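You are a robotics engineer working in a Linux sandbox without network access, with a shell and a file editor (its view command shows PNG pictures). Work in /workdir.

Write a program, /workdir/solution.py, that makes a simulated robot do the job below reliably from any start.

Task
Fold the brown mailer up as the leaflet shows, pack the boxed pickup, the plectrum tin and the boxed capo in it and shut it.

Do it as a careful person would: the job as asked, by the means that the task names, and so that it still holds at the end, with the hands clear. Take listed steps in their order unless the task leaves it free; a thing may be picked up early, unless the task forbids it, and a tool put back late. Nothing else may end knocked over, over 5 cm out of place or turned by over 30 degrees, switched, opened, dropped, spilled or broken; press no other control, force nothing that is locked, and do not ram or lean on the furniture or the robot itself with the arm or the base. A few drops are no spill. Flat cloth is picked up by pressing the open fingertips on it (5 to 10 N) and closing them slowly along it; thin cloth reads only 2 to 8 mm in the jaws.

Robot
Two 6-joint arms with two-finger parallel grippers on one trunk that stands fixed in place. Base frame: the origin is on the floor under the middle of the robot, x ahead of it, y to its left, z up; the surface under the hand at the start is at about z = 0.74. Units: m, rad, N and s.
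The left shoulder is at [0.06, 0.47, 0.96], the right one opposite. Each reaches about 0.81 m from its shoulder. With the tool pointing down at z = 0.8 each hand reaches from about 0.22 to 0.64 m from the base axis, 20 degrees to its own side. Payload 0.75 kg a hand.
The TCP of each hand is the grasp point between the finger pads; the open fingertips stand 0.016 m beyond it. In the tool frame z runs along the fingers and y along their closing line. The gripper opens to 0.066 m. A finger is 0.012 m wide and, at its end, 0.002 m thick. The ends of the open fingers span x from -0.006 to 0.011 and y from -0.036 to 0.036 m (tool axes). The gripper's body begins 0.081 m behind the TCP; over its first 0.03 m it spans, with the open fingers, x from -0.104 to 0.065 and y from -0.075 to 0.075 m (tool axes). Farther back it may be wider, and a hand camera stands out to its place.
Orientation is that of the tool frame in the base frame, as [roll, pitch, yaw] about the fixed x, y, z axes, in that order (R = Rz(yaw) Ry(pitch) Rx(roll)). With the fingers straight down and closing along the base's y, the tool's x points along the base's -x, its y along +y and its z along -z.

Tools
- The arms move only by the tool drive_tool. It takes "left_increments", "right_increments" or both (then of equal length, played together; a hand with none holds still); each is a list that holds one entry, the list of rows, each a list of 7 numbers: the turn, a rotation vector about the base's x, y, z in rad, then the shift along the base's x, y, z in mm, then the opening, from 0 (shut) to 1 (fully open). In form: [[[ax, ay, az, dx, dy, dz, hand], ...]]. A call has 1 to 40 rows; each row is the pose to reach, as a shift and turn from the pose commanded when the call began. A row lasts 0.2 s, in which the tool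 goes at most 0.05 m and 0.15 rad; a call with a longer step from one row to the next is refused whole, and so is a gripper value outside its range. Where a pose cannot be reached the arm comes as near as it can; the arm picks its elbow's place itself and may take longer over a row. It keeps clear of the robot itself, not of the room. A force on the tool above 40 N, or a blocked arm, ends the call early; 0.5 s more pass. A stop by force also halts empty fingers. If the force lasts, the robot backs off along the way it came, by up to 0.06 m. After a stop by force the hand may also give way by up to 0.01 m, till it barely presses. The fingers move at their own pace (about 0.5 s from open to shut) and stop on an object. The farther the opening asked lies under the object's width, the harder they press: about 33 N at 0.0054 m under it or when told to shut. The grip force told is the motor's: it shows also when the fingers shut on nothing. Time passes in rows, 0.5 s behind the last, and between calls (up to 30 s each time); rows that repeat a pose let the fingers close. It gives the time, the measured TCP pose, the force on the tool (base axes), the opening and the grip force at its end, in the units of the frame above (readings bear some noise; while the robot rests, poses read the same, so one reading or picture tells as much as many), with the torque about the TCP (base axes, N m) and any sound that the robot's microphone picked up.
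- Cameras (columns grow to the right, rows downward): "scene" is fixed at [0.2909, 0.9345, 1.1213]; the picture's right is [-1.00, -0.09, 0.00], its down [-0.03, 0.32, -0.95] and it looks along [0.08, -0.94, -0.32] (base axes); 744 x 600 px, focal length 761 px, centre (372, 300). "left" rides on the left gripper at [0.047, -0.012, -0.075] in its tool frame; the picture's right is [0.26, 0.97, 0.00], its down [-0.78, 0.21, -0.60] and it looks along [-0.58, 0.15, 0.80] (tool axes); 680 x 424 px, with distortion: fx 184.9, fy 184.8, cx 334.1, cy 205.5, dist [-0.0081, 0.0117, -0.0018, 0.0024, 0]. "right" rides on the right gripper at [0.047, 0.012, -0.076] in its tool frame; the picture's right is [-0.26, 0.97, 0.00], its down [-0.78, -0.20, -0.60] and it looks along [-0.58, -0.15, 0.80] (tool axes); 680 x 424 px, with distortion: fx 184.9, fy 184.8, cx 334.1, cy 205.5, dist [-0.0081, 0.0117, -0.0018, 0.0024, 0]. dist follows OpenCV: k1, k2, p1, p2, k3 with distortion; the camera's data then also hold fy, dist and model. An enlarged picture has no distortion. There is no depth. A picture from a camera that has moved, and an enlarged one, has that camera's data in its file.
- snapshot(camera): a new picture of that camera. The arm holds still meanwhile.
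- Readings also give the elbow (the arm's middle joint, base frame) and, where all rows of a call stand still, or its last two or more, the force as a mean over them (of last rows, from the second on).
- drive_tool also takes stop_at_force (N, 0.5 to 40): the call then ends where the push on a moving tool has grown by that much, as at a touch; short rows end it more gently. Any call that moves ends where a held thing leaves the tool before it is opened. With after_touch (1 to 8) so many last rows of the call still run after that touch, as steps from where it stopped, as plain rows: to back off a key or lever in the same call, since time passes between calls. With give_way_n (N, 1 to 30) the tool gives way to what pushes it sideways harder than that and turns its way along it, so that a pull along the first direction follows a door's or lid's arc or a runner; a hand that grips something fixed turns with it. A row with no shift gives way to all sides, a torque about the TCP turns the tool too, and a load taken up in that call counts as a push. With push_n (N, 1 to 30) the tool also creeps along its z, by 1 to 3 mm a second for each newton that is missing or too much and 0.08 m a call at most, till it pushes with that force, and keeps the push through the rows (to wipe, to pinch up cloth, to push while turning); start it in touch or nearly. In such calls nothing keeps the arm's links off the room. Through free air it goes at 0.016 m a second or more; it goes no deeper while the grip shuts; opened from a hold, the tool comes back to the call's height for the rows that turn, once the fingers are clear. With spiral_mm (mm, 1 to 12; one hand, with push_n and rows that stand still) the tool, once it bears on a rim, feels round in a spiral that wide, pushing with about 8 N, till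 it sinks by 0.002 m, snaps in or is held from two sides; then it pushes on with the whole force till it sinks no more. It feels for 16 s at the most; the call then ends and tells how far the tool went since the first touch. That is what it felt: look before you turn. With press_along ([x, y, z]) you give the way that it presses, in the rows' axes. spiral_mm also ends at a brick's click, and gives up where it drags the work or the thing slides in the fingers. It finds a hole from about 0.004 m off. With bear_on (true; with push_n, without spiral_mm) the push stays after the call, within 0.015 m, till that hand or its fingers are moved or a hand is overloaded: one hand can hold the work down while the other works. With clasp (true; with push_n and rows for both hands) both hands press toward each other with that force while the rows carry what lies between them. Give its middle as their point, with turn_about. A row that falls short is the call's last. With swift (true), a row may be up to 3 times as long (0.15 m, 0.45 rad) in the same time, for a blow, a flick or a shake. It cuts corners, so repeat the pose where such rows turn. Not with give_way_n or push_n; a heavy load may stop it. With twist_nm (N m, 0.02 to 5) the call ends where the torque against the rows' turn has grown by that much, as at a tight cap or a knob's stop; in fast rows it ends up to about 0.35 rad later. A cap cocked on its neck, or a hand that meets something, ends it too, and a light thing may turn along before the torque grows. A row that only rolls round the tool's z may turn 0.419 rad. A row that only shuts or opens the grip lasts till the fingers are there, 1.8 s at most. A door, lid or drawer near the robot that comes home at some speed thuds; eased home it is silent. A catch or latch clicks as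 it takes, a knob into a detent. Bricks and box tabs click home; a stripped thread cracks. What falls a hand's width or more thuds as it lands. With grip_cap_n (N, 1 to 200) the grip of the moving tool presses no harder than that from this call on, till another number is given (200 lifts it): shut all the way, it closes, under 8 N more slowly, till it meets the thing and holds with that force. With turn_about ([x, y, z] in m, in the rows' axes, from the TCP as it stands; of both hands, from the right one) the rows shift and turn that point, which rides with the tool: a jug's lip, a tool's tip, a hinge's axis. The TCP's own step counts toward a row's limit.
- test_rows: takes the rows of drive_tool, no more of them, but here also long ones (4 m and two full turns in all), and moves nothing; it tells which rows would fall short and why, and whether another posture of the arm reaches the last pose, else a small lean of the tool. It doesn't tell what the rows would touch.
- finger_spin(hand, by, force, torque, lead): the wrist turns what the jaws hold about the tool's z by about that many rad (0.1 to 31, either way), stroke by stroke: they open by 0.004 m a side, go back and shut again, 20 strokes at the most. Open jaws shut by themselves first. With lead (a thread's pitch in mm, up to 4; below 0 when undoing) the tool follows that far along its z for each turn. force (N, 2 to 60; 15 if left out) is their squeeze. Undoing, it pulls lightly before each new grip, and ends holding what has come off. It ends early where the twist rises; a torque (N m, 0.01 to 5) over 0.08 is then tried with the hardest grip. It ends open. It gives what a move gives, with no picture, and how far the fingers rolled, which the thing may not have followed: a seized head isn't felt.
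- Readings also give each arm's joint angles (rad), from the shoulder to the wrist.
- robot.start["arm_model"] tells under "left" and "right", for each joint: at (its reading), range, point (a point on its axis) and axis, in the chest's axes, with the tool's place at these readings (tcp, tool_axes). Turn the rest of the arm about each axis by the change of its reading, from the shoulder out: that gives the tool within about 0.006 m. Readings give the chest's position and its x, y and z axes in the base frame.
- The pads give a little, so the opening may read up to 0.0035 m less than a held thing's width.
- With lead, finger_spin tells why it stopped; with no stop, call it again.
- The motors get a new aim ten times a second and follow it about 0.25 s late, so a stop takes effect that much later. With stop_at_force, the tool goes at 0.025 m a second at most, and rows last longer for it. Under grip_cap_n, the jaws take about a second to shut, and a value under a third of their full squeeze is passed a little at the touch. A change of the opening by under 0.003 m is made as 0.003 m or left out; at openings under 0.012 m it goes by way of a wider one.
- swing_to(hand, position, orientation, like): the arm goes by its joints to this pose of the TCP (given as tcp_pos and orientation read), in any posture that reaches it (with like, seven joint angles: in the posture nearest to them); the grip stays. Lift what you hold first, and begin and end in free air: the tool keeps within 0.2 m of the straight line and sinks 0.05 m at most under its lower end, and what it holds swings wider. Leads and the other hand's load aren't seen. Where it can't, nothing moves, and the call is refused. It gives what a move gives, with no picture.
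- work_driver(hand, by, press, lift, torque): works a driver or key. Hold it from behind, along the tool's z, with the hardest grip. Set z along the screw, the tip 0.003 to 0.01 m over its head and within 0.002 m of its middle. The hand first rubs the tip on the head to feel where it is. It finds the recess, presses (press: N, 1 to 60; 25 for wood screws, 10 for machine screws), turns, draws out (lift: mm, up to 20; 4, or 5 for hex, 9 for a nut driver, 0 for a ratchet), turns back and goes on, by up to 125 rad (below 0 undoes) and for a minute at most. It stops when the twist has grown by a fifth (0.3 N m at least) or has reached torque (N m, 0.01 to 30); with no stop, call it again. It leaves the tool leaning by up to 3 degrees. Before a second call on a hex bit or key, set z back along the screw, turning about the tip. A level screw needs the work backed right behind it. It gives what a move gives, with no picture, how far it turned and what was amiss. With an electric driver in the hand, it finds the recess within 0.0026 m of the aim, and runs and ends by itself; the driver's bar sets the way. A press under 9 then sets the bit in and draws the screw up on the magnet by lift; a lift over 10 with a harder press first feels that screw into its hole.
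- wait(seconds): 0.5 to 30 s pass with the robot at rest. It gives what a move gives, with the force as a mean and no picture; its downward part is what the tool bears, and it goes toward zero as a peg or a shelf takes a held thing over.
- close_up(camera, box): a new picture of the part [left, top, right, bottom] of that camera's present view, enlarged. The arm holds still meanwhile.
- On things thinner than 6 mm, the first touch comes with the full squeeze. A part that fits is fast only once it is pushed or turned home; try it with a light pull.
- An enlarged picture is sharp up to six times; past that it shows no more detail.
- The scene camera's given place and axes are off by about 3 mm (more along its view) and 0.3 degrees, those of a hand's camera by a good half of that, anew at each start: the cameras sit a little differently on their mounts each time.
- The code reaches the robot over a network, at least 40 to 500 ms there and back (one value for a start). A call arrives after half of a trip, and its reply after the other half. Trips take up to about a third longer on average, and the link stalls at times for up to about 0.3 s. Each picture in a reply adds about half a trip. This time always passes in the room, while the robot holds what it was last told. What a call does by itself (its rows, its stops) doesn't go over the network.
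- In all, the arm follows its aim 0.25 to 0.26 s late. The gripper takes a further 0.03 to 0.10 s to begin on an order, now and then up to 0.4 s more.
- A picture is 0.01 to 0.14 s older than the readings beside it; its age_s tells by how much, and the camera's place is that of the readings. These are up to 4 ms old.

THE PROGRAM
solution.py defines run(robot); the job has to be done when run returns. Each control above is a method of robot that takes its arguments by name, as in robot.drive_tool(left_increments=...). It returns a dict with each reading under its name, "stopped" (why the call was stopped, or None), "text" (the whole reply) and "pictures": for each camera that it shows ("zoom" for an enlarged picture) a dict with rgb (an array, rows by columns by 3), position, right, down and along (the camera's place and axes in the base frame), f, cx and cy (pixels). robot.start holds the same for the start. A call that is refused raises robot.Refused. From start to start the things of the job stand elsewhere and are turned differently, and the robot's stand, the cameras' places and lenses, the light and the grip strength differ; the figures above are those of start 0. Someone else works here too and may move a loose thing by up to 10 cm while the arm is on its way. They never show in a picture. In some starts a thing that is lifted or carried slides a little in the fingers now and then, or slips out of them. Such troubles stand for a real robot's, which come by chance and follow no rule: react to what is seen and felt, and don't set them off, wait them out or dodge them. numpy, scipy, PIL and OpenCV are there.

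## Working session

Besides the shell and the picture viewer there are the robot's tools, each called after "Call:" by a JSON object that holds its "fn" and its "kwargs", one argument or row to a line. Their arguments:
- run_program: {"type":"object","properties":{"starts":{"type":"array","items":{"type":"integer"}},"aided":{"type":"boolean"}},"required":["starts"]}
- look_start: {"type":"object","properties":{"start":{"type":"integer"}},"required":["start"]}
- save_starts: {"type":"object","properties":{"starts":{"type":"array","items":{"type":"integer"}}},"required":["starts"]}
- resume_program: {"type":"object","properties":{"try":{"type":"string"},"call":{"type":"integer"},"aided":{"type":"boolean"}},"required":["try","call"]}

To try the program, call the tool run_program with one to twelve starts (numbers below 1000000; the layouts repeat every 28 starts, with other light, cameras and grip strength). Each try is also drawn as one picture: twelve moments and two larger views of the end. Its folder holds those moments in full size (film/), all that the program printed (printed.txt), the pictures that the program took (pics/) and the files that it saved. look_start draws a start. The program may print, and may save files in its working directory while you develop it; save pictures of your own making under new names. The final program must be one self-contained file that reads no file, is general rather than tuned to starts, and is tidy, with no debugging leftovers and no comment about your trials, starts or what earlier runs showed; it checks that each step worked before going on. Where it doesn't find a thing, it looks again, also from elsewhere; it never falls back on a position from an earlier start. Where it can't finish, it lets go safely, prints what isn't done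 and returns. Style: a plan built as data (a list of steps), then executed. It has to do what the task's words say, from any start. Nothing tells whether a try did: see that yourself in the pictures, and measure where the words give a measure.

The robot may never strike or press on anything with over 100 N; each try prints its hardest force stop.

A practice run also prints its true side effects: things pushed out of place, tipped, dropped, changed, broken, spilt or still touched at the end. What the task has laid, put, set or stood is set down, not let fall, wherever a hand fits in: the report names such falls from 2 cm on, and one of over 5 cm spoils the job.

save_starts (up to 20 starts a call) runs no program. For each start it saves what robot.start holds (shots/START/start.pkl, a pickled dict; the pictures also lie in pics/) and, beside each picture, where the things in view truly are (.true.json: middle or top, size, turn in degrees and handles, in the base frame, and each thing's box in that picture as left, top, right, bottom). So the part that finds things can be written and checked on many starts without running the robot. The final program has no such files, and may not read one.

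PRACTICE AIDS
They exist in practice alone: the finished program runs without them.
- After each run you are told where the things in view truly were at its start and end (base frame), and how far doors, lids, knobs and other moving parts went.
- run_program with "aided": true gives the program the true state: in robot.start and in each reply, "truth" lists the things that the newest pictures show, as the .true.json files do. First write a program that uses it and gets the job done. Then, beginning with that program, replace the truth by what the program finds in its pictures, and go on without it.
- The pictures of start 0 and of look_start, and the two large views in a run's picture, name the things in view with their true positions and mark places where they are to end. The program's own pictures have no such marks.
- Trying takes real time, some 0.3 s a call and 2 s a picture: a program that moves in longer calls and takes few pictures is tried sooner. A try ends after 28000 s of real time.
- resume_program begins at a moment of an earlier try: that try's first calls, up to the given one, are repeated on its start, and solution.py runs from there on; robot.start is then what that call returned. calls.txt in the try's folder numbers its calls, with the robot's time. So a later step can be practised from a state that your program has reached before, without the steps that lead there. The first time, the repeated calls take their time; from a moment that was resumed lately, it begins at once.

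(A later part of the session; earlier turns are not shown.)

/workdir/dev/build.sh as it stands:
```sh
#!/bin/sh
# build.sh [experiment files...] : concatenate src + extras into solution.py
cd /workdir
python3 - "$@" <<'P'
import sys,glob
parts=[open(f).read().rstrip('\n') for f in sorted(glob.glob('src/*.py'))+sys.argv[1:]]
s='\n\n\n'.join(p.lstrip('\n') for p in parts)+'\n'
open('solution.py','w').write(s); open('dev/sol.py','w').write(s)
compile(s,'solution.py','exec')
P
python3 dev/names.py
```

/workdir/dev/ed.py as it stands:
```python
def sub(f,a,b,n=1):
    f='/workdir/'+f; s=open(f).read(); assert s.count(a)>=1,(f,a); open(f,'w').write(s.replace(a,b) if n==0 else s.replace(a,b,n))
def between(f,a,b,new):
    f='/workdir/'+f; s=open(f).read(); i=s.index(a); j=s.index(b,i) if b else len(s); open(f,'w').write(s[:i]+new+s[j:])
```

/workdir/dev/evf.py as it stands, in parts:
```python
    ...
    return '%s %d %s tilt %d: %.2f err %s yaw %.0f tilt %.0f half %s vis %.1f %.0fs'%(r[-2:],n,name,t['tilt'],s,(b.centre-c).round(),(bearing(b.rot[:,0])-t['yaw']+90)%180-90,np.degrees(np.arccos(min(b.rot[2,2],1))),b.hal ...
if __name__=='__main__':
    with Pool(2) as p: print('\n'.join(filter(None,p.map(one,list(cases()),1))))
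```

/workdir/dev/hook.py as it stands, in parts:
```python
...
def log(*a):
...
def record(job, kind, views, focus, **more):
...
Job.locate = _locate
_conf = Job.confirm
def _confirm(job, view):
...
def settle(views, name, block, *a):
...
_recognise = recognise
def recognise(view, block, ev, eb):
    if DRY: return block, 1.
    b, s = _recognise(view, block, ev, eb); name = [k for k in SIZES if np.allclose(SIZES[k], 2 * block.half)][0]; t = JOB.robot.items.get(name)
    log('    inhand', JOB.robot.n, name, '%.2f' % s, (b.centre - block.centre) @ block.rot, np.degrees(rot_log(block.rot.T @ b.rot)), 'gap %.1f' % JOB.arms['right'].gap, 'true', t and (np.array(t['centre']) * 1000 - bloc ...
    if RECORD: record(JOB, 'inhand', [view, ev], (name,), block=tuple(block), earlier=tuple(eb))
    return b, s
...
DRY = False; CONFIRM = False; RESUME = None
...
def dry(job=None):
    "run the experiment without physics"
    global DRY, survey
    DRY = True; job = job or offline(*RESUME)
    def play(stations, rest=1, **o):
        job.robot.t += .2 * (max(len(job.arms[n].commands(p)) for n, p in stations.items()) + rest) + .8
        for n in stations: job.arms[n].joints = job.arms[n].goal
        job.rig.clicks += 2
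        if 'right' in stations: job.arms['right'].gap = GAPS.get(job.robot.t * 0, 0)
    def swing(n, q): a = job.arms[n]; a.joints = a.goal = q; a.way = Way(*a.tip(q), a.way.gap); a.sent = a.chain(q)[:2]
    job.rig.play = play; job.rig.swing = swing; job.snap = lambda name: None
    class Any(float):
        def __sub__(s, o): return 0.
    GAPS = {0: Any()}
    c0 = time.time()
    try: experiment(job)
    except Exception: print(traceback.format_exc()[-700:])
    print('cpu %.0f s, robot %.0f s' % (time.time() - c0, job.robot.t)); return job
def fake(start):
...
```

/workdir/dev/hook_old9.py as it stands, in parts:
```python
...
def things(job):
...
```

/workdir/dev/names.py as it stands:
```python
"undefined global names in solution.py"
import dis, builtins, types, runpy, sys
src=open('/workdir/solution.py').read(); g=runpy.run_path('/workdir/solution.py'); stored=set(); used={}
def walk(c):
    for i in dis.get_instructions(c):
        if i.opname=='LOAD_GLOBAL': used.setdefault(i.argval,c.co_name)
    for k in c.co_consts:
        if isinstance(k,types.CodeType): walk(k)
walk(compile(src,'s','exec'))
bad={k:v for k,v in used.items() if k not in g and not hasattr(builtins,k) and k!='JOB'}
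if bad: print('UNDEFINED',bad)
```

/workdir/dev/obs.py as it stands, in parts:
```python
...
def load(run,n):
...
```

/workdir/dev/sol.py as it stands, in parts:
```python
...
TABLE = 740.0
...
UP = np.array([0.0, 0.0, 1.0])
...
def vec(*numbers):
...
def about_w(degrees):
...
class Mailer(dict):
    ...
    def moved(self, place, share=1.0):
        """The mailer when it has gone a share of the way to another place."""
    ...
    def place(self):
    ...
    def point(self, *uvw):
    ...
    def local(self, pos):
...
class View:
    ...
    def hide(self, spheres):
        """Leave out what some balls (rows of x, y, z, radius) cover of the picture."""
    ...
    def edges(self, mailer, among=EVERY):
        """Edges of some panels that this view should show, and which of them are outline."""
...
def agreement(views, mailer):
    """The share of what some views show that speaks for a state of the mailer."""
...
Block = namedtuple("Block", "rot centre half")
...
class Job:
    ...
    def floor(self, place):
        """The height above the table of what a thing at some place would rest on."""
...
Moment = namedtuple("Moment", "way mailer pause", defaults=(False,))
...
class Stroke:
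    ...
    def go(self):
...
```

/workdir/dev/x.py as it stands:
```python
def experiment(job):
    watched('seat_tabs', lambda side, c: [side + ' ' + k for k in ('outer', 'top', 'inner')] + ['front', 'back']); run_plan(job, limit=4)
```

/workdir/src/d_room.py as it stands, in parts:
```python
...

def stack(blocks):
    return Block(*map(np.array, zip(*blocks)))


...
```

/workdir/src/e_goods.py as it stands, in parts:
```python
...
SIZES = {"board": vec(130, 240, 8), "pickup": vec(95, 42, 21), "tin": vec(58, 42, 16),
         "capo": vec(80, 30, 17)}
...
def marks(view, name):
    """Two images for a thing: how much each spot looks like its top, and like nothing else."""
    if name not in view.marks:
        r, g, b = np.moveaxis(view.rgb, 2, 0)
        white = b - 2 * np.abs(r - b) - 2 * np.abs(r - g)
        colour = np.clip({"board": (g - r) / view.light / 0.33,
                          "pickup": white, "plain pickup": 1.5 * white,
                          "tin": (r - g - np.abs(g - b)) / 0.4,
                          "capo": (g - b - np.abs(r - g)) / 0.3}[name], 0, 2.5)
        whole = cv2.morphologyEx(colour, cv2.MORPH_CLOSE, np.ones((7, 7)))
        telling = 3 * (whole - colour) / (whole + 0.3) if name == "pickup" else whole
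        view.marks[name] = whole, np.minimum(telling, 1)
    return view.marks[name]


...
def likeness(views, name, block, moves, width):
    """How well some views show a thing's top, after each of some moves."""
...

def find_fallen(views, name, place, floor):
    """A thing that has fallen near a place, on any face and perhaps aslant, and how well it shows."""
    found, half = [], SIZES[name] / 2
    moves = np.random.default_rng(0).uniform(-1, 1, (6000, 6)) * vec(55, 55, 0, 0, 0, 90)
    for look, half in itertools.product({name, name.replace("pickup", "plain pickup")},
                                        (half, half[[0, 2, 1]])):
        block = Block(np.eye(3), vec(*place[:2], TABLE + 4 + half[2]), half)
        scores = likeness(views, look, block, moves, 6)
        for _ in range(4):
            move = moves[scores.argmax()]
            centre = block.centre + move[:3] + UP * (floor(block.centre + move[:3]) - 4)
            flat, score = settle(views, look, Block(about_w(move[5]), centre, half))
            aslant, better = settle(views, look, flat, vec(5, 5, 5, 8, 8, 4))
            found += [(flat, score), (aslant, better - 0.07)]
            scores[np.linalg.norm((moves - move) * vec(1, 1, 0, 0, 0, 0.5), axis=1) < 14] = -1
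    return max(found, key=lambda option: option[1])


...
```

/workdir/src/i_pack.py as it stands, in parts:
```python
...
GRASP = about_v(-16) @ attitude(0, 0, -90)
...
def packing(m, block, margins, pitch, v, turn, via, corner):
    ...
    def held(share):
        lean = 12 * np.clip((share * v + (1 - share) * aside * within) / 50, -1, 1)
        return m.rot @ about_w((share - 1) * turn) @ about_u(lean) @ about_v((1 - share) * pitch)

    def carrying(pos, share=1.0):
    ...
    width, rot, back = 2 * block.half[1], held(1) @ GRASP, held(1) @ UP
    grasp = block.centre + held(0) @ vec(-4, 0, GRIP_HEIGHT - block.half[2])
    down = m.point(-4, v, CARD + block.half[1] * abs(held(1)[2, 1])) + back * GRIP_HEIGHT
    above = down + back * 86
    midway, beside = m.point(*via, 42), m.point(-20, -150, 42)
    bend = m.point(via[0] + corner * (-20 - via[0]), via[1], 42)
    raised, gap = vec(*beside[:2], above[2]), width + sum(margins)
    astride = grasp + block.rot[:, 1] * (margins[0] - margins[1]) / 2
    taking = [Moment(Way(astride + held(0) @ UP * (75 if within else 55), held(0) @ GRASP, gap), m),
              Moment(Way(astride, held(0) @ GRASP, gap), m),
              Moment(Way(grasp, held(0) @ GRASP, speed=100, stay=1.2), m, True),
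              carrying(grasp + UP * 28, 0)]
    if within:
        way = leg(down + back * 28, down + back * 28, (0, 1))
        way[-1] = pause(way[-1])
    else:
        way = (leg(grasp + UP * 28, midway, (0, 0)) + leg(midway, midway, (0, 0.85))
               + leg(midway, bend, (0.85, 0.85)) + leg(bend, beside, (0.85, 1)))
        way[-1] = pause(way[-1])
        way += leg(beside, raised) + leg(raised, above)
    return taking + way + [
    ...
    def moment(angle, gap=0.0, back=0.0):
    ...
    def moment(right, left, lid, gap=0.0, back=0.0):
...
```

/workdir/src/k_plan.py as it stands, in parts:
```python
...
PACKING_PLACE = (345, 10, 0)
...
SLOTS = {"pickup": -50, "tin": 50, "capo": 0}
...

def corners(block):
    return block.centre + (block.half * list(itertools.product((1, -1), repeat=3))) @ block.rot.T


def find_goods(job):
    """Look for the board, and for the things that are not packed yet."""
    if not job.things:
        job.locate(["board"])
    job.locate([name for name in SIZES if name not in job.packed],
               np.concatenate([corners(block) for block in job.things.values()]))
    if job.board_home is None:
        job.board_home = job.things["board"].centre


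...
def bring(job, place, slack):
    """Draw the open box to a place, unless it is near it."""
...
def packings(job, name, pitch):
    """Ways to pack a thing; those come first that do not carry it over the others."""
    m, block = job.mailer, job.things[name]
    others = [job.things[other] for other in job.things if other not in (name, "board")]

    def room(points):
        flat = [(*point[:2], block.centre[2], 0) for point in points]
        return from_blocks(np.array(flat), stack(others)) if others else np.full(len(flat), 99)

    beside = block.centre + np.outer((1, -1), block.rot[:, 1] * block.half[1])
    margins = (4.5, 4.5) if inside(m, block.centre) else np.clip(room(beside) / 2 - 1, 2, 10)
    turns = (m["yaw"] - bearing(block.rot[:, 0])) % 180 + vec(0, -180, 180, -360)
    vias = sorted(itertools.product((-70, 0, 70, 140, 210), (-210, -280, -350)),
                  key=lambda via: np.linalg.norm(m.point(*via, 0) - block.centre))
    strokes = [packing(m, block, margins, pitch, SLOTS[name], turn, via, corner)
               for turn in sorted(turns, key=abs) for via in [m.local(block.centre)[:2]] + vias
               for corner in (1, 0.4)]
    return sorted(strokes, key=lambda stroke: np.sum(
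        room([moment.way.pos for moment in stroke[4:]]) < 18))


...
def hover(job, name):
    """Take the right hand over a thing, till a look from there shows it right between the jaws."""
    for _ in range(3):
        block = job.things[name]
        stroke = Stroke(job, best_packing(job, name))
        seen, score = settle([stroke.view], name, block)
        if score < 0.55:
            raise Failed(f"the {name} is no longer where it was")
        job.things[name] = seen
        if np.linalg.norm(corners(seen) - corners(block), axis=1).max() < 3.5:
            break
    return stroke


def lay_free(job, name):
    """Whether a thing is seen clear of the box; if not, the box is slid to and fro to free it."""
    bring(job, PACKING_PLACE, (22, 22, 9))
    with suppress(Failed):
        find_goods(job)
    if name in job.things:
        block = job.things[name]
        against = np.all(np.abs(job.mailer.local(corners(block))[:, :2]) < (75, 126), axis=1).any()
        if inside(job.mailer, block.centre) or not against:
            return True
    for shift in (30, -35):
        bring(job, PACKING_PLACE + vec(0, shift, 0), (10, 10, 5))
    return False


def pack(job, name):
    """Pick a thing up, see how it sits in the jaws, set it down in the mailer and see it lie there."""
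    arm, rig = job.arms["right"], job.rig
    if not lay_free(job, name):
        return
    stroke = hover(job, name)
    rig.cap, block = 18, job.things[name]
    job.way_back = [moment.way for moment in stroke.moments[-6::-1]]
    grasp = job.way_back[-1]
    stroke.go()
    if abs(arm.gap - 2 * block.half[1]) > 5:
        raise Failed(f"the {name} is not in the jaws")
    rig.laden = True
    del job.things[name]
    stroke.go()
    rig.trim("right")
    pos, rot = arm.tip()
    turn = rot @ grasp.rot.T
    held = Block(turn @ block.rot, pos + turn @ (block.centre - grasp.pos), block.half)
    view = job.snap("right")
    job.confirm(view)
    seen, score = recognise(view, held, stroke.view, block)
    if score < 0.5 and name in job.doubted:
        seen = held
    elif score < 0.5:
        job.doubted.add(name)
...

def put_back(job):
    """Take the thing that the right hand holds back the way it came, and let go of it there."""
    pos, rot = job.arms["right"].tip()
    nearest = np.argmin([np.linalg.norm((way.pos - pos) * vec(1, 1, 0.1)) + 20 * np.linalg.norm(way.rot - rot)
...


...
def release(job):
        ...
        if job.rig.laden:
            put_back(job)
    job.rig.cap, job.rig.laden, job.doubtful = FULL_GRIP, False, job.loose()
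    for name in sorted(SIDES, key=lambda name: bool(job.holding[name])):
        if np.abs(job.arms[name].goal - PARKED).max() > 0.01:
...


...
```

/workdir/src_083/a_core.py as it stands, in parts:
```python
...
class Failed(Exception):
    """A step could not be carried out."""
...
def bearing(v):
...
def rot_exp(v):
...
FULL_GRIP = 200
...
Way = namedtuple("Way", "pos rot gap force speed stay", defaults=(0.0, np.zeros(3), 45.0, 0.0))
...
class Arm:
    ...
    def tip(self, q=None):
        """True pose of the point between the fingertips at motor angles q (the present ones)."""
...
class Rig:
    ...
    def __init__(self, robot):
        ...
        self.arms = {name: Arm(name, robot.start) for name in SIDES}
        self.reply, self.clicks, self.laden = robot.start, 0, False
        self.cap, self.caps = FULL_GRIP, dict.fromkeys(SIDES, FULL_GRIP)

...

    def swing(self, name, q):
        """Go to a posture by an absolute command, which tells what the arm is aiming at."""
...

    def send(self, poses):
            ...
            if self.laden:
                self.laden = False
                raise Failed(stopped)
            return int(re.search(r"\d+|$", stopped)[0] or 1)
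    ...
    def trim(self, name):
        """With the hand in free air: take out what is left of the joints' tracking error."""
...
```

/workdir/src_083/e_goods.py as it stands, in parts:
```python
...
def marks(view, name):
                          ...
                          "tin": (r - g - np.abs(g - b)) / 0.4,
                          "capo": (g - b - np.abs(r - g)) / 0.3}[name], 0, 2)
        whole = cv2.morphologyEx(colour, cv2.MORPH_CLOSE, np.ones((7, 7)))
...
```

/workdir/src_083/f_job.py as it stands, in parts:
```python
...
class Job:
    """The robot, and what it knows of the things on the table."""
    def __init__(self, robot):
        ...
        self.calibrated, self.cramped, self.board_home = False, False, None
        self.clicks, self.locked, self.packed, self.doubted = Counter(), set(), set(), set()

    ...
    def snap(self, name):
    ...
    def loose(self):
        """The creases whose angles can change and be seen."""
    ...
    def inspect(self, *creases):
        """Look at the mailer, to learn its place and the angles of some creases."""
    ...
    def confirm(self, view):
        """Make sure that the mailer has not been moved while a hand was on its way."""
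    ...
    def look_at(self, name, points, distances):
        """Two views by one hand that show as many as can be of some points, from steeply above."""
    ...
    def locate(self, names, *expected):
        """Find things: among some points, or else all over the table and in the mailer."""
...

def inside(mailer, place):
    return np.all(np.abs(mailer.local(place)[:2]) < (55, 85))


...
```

```bash
cd /workdir/dev && python3 - <<'P'
from ed import *
sub('src/e_goods.py','/ 0.3}[name], 0, 2.5)','/ 0.3}[name], 0, 2)')
between('src/e_goods.py','def find_fallen(','def recognise(','''def looks_of(name):
    return [name, "plain pickup"] if name == "pickup" else [name]


def settle_anyhow(views, name, block):
    """As settle, for a thing that may also lie aslant or with its print downwards."""
    found = []
    for look in looks_of(name):
        if all(score < 0.75 for _, score in found):
            flat, score = settle(views, look, block)
            aslant, better = settle(views, look, flat, (5, 5, 5, 8, 8, 4))
            found += [(flat, score), (aslant, better - 0.07)][:1 if score > 0.78 else 2]
    return max(found, key=lambda option: option[1])


def find_fallen(views, name, place, floor):
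    """A thing that lies near a place, perhaps on its side, and how well some views show it."""
    moves = np.random.default_rng(0).uniform(-1, 1, (6000, 6)) * vec(55, 55, 0, 0, 0, 90)
    found = []
    for axes, handicap in (([0, 1, 2], 0), ([0, 2, 1], 0.05)):
        half = SIZES[name][axes] / 2
        middle = Block(np.eye(3), vec(*place[:2], TABLE + 4 + half[2]), half)
        scores = np.max([likeness(views, look, middle, moves, 6) for look in looks_of(name)], axis=0)
        for _ in range(4):
            move = moves[scores.argmax()]
            centre = middle.centre + move[:3]
            block, score = settle_anyhow(
                views, name, Block(about_w(move[5]), centre + UP * (floor(centre) - 4), half))
            found.append((block, score - handicap))
            scores[np.linalg.norm((moves - move) * vec(1, 1, 0, 0, 0, 0.5), axis=1) < 14] = -1
    return max(found, key=lambda option: option[1])


''')
P
cd .. && sh dev/build.sh dev/hook.py dev/x.py && cd dev && python3 evf.py | awk '{printf "%s/%s %s%s%s%s %s| ", $1,$2,$6,$8,$9,$10,$(NF-3)}' ; echo; cat > evc.py <<'P'
from obs import *
from multiprocessing import Pool
cv2.setNumThreads(1)
def one(f):
    if pickle.load(open(f,'rb'))['kind']!='confirm': return
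    r,n=f.split('/')[-2],int(f[-8:-4]); d=load(r,n)
    if any(d['holding'].values()): return
    v=d['V'][0]; m=d['prior']; T=d['T']; w=v.edges(m).worth.sum()
    return r[1:3]+'/'+r[-2:],n,v.arm.name[0],w,agreement([v],m),np.linalg.norm(np.subtract(m.place,T.place)[:2]),[agreement([v],m.moved(m.place+vec(*s,0))) for s in ((25,0),(0,25),(-40,-30))]
if __name__=='__main__':
    with Pool(2) as p: R=[x for x in p.map(one,sorted(glob.glob('/workdir/runs/08[236]_*/obs_*.pkl')),20) if x and x[3]>25]
    print(len(R),np.percentile([x[4] for x in R],(1,5,25,50)).round(2).tolist(),'moved',np.percentile([x[6] for x in R],(25,50,75,90)).round(2).tolist())
    for x in R:
        if x[4]<.22: print(x[0],x[1],x[2],'worth %.0f a %.2f err %.0f'%x[3:6],end=' | ')
P
python3 evc.py
```

```text
85/471 0.80[-8.7.11.] 10.5| 85/510 0.89[-0.2.0.] 21.0| 86/417 0.86[2.0.0.] 21.0| 86/438 0.92[3.2.0.] 21.0| 86/472 0.89[-0.0.0.] 21.0| 86/522 0.92[2.1.0.] 21.0| 86/589 0.89[1.0.0.] 15.0| 86/609 0.85[1.-1. 15.0| 88/432 0.85[-2.0.0.] 21.0| 88/471 0.79[-2.1.0.] 21.0| 89/458 0.81[8.3.3.] 21.0| 90/442 0.87[1.1.0.] 21.0| 90/475 0.92[-2.2.0.] 21.0| 90/538 0.90[1.0.0.] 21.0| 90/588 0.92[1.1.0.] 21.0| 90/640 0.81[1.3.0.] 8.5| 90/660 0.87[0.2.0.] 8.5| 93/416 0.76[-4.2.-9.] 21.0| 93/436 0.79[1.2. 21.0| 93/522 0.80[1.3.0.] 8.0| 93/591 0.87[-1.2.0.] 8.0| 
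370 [0.22, 0.31, 0.5, 0.59] moved [0.03, 0.08, 0.19, 0.3]
82/71 653 r worth 90 a 0.19 err 2 | 82/76 113 r worth 139 a 0.19 err 2 | 86/85 404 r worth 35 a 0.10 err 1 | 86/90 449 r worth 91 a 0.12 err 5 | 
```

```bash
cd /workdir && sed -n 60,118p src/c_vision.py
```

```text
class View:
    """A picture from a hand's camera."""

    def __init__(self, picture, arm, hidden=()):
        self.arm, self.joints = arm, arm.joints
        pos, rot = arm.chain(arm.joints)[:2]
        axes = np.stack([picture[key] for key in ("right", "down", "along")], axis=1)
        self.mount = ((np.array(picture["position"]) * 1000 - pos) @ rot, rot.T @ axes)
        self.focus = vec(picture["f"], picture["fy"])
        self.centre = vec(picture["cx"], picture["cy"]) - 0.5
        self.lens = picture["dist"]
        self.rgb = cv2.GaussianBlur(picture["rgb"].astype(np.float32), (0, 0), 0.8) + 3
        self.free = np.pad(np.ones(np.subtract(self.rgb.shape[:2], 4), np.float32), 2)
        for side in (1, -1):
            finger = (FINGER_CORNERS + vec(0, arm.gap / 2, 0)) * vec(1, side, 1) - self.mount[0]
            pixels = self.distort((finger - arm.camera_shift) @ self.mount[1])
            cv2.fillConvexPoly(self.free, cv2.convexHull(np.int32(pixels)), 0)
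        self.free = cv2.erode(self.free, np.ones((5, 5)))
        if arm.white is None:
            arm.white = self.table_colour()
        self.rgb /= arm.white
        self.light = self.rgb.mean(axis=2)
        self.tint = (self.rgb[..., 0] - self.rgb[..., 2]) / self.light / 3
        self.usable = self.free * (self.light > 0.14)
        self.hide(hidden)
        self.card, self.marks = self.card_rays(), {}

    def table_colour(self):
        """The colour of the bare table: of what is bright and not teal, the least brown."""
        pixels = self.project(TABLE_GRID[75:180, 85:280])
        rgb = self.sample(self.rgb, pixels)[self.sample(self.free, pixels) > 0.99]
        light = rgb.sum(axis=1)
        rgb = rgb[(rgb[:, 1] - rgb[:, 0] < 0.05 * light) & (light > 0.6 * np.median(light))]
        tint = (rgb[:, 0] - rgb[:, 2]) / rgb.sum(axis=1)
        return np.median(rgb[tint < np.percentile(tint, 15) + 0.04], axis=0)

    def imagined(self, q, hidden=()):
        """The same camera with the arm in another posture."""
        view = copy.copy(self)
        view.joints, view.usable = q, self.free.copy()
        view.hide(hidden)
        return view

    def hide(self, spheres):
        """Leave out what some balls (rows of x, y, z, radius) cover of the picture."""
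        eye, axes = self.pose()
        turns = np.arange(0, 360, 30)[:, None]
        for *centre, radius in spheres:
            sight = centre - eye
            if sight @ axes[:, 2] > radius:
                across = unit(np.cross(sight, axes[:, 0]))
                rim = across * cosd(turns) + np.cross(unit(sight), across) * sind(turns)
                cv2.fillPoly(self.usable, [np.int32(self.project(centre + rim * (radius + 4)))], 0)

    def pose(self):
        pos, rot = self.arm.chain(self.joints + self.arm.offset)[:2]
        return pos + rot @ (self.mount[0] + self.arm.camera_shift), rot @ self.mount[1]
```

```bash
cd /workdir/dev && python3 - <<'P'
from ed import *
sub('src/a_core.py','''        self.reply, self.clicks, self.laden = robot.start, 0, False
''','''        self.reply, self.clicks, self.laden, self.parted = robot.start, 0, False, None
''')
sub('src/a_core.py','''    def swing(self, name, q):''','''    def unload(self):
        """Note where the right hand has parted from the thing that it carried."""
        if self.laden:
            self.parted = self.arms["right"].tip()[0]
        self.cap, self.laden = FULL_GRIP, False

    def swing(self, name, q):''')
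sub('src/a_core.py','''                self.laden = False
                raise''','''                self.unload()
                raise''')
sub('src/f_job.py','self.packed, self.doubted =','self.packed, self.lifted =')
sub('src/f_job.py','''

def inside(mailer, place):''','''
    def retrieve(self, name):
        """Find a thing that has been in the hand, however it has come to lie."""
        place = self.things.pop(name).centre if name in self.things else self.rig.parted
        points = np.array([(place[0] + x, place[1] + y, TABLE + 20)
                           for x in (-30, 0, 30) for y in (-30, 0, 30)])
        found = []
        while len(found) < 3 and all(score < 0.79 for _, score in found):
            found.append(find_fallen(self.look_at("right", points, (210, 300)), name, place, self.floor))
            points = corners(found[-1][0])
        block, score = max(found, key=lambda option: option[1])
        if score > 0.68:
            self.things[name] = block
        else:
            self.locate([name])


def inside(mailer, place):''')
between('src/k_plan.py','def corners(block):','def find_goods','')
sub('src/d_room.py','def stack(blocks):','''def corners(block):
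    return block.centre + (block.half * list(itertools.product((1, -1), repeat=3))) @ block.rot.T


def stack(blocks):''')
sub('src/k_plan.py','that are not packed yet','that have not been lifted yet')
sub('src/k_plan.py','if name not in job.packed],','if name not in job.lifted],')
sub('src/k_plan.py','''    vias = sorted(itertools.product((-70, 0, 70, 140, 210), (-210, -280, -350)),
                  key=lambda via: np.linalg.norm(m.point(*via, 0) - block.centre))
''','''    place = m.local(block.centre)[:2]
    vias = sorted(itertools.product((-70, 0, 70, 140, 210), (-210, -270, min(place[1], -240))),
                  key=lambda via: np.linalg.norm(via - place))
''')
sub('src/k_plan.py','[m.local(block.centre)[:2]] + vias','[place] + vias')
sub('src/k_plan.py','settle([stroke.view], name, block)','settle_anyhow([stroke.view], name, block)')
between('src/k_plan.py','def lay_free(job, name):','def put_back(job):','''def lay_free(job, name):
    """Whether a fallen thing is seen clear of the walls; if not, the box is slid to and fro."""
    with suppress(Failed):
        job.retrieve(name)
        block = job.things[name]
        against = np.all(np.abs(job.mailer.local(corners(block))[:, :2]) < (75, 126), axis=1).any()
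        if inside(job.mailer, block.centre) or not against:
            return True
    for shift in (30, -35):
        bring(job, PACKING_PLACE + vec(0, shift, 0), (10, 10, 5))
    return False


def slip_in_jaws(job, name, stroke, grasp):
    """How far along its length a thing sits from where the jaws were meant to have it."""
    block, first = job.things.pop(name), name not in job.lifted
    job.lifted.add(name)
    stroke.go()
    job.rig.trim("right")
    pos, rot = job.arms["right"].tip()
    turn = rot @ grasp.rot.T
    held = Block(turn @ block.rot, pos + turn @ (block.centre - grasp.pos), block.half)
    view = job.snap("right")
    seen, score = recognise(view, held, stroke.view, block)
    view.hide([(*corner, 22) for corner in (corners(held) + held.centre) / 2])
    job.confirm(view)
    if score < 0.5 and first:
        raise Failed(f"the {name} does not sit in the jaws as it should")
    if score < 0.5:
        return 0.0
    slip = (seen.centre - held.centre) @ job.mailer.rot[:, 0]
    if abs(slip) > 16 or corners(seen)[:, 2].min() < corners(held)[:, 2].min() - 12:
        raise Failed(f"the {name} has slid in the jaws")
    return slip


def carry_in(job, name):
    """Pick a thing up, see how it sits in the jaws, set it down in the mailer and see it lie there."""
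    stroke = hover(job, name)
    job.rig.cap = 18
    job.way_back = [moment.way for moment in stroke.moments[-6::-1]]
    stroke.go()
    if abs(job.arms["right"].gap - 2 * job.things[name].half[1]) > 5:
        raise Failed(f"the {name} is not in the jaws")
    job.rig.laden = True
    stroke.shift(-slip_in_jaws(job, name, stroke, job.way_back[-2]) * job.mailer.rot[:, 0])
    stroke.go()
    job.rig.unload()
    stroke.go()
    job.inspect()
    job.retrieve(name)


def is_stowed(job, name):
    """Whether a thing lies in the mailer: in its slot, unless there is no room to move it there."""
    block = job.things[name]
    astray = np.abs(job.mailer.local(corners(block))[:, 1] - SLOTS[name]).max() > 38
    return inside(job.mailer, block.centre) and (job.cramped or not astray)


def pack(job, name):
    bring(job, PACKING_PLACE, (22, 22, 9))
    find_goods(job)
    if name not in job.lifted or lay_free(job, name):
        if not is_stowed(job, name):
            carry_in(job, name)
        if is_stowed(job, name):
            del job.things[name]
            job.packed.add(name)


''')
sub('src/k_plan.py','''    job.rig.cap, job.rig.laden, job.doubtful = FULL_GRIP, False, job.loose()
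''','''    job.rig.unload()
    job.doubtful = job.loose()
''')
sub('src/i_pack.py','''        lean = 12 * np.clip(''','''        lean = 12 * (block.half[1] > block.half[2]) * np.clip(''')
between('src/i_pack.py','    taking = [','    if within:','''    level = rot_exp(np.cross(UP, block.rot[:, 2])) @ held(0) @ GRASP
    taking = [Moment(Way(astride + held(0) @ UP * (75 if within else 55), level, gap), m),
              Moment(Way(astride, level, gap), m),
              Moment(Way(grasp, level, speed=100, stay=1.2), m, True),
              carrying(grasp + UP * 28, 0)]
''')
sub('dev/hook.py','_conf = Job.confirm','''_ret = Job.retrieve
def _retrieve(job, name):
    if DRY: job.things[name] = Block(job.mailer.rot, job.mailer.point(0, SLOTS[name], 12), SIZES[name] / 2); return
    job.robot.views = []; place = job.things[name].centre if name in job.things else job.rig.parted
    try: _ret(job, name)
    finally:
        record(job, 'retrieve', job.robot.views, (name,), place=place); b = job.things.get(name); t = job.robot.items.get(name)
        log('  retrieve', job.robot.n, name, 'v%d' % len(job.robot.views), b and '%s %.0f w%.0f tilt %.0f' % (job.mailer.local(b.centre).round(), bearing(b.rot[:, 0]), 2 * b.half[1], np.degrees(np.arccos(min(b.rot[2, 2], 1)))), b and t and 'e%s true tilt %d' % ((b.centre - np.array(t['centre']) * 1000).round(), t['tilt']))
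Job.retrieve = _retrieve
_conf = Job.confirm''')
sub('dev/hook.py','job.snap = lambda name: None','job.snap = lambda name: type("V", (), dict(hide=lambda *a: 0))()')
sub('dev/hook.py','np.allclose(SIZES[k], 2 * block.half)','SIZES[k][0] == 2 * block.half[0]')
P
grep -n "way_back" ../src/*.py; cd .. && sh dev/build.sh dev/hook.py dev/x_drop.py && cd dev && python3 -c "import sol; sol.dry(sol.fake(2))" | tail -3
```

```text
../src/f_job.py:13:        self.things, self.way_back = {}, []
../src/k_plan.py:384:    job.way_back = [moment.way for moment in stroke.moments[-6::-1]]
../src/k_plan.py:389:    stroke.shift(-slip_in_jaws(job, name, stroke, job.way_back[-2]) * job.mailer.rot[:, 0])
../src/k_plan.py:419:                         for way in job.way_back])
../src/k_plan.py:420:    job.rig.follow("right", *job.way_back[nearest:])
== end t=2025
* DONE {} x=307 y=152 yaw=11
cpu 40 s, robot 2025 s
```

```bash
cd /workdir; ls; wc -l src/*; cat dev/build.sh; cat dev/all.sh; cat dev/dry.sh
```

```text
dev
pics
runs
shots
solution.py
src
src_082
src_083
src_bak12
start0
   342 src/a_core.py
   101 src/b_model.py
   401 src/c_vision.py
   128 src/d_room.py
   134 src/e_goods.py
   248 src/f_job.py
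   214 src/g_stroke.py
   225 src/h_fold.py
   126 src/i_pack.py
   550 src/k_plan.py
  2469 total
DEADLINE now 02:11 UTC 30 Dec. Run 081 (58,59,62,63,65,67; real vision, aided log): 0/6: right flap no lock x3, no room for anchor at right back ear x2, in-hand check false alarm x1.
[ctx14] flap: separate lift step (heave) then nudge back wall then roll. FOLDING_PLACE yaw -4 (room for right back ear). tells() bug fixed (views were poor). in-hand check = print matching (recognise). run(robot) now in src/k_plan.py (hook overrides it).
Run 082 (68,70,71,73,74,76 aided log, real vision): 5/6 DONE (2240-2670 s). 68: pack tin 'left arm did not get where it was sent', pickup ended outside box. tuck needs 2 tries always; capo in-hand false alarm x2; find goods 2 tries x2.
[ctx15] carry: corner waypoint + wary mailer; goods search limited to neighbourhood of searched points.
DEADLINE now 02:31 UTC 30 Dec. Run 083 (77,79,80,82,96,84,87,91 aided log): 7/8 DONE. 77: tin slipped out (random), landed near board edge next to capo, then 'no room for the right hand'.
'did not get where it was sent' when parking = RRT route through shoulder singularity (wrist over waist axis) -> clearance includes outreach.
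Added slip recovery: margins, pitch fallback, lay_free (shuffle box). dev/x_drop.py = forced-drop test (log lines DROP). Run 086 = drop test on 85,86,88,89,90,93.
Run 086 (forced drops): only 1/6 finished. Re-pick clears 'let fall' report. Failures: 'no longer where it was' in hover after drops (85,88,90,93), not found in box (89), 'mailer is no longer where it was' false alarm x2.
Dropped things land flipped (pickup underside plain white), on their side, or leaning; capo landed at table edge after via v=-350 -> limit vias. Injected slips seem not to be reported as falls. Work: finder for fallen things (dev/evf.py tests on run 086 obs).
#!/bin/sh
# build.sh [experiment files...] : concatenate src + extras into solution.py
cd /workdir
python3 - "$@" <<'P'
import sys,glob
parts=[open(f).read().rstrip('\n') for f in sorted(glob.glob('src/*.py'))+sys.argv[1:]]
s='\n\n\n'.join(p.lstrip('\n') for p in parts)+'\n'
open('solution.py','w').write(s); open('dev/sol.py','w').write(s)
compile(s,'solution.py','exec')
P
python3 dev/names.py
#!/bin/sh
cd /workdir; sh dev/build.sh dev/hook.py dev/x.py; cd dev
one() { python3 -c "import sol; sol.dry(sol.fake($1))" > /tmp/dry_$1.txt 2>&1; }
for s in ${@:-$(seq 0 27)}; do echo $s; done | xargs -P 2 -I{} sh -c 'python3 -c "import sol; sol.dry(sol.fake({}))" > /tmp/dry_{}.txt 2>&1'
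for s in ${@:-$(seq 0 27)}; do echo "$s: $(grep -E '^    0 (left|right)' /tmp/dry_$s.txt | awk '{printf "%s ", $3}') $(grep -E '^\*|no room|no free|cannot|Error' /tmp/dry_$s.txt | uniq | head -2 | tr '\n' ' ') $(tail -1 /tmp/dry_$s.txt)"; done
#!/bin/sh
# dry.sh [start]
cd /workdir; sh dev/build.sh dev/hook.py dev/x.py && cd dev && if [ -n "$1" ]; then python3 -c "import sol; sol.dry(sol.fake($1))"; else python3 -c "import sol; sol.dry()"; fi
```

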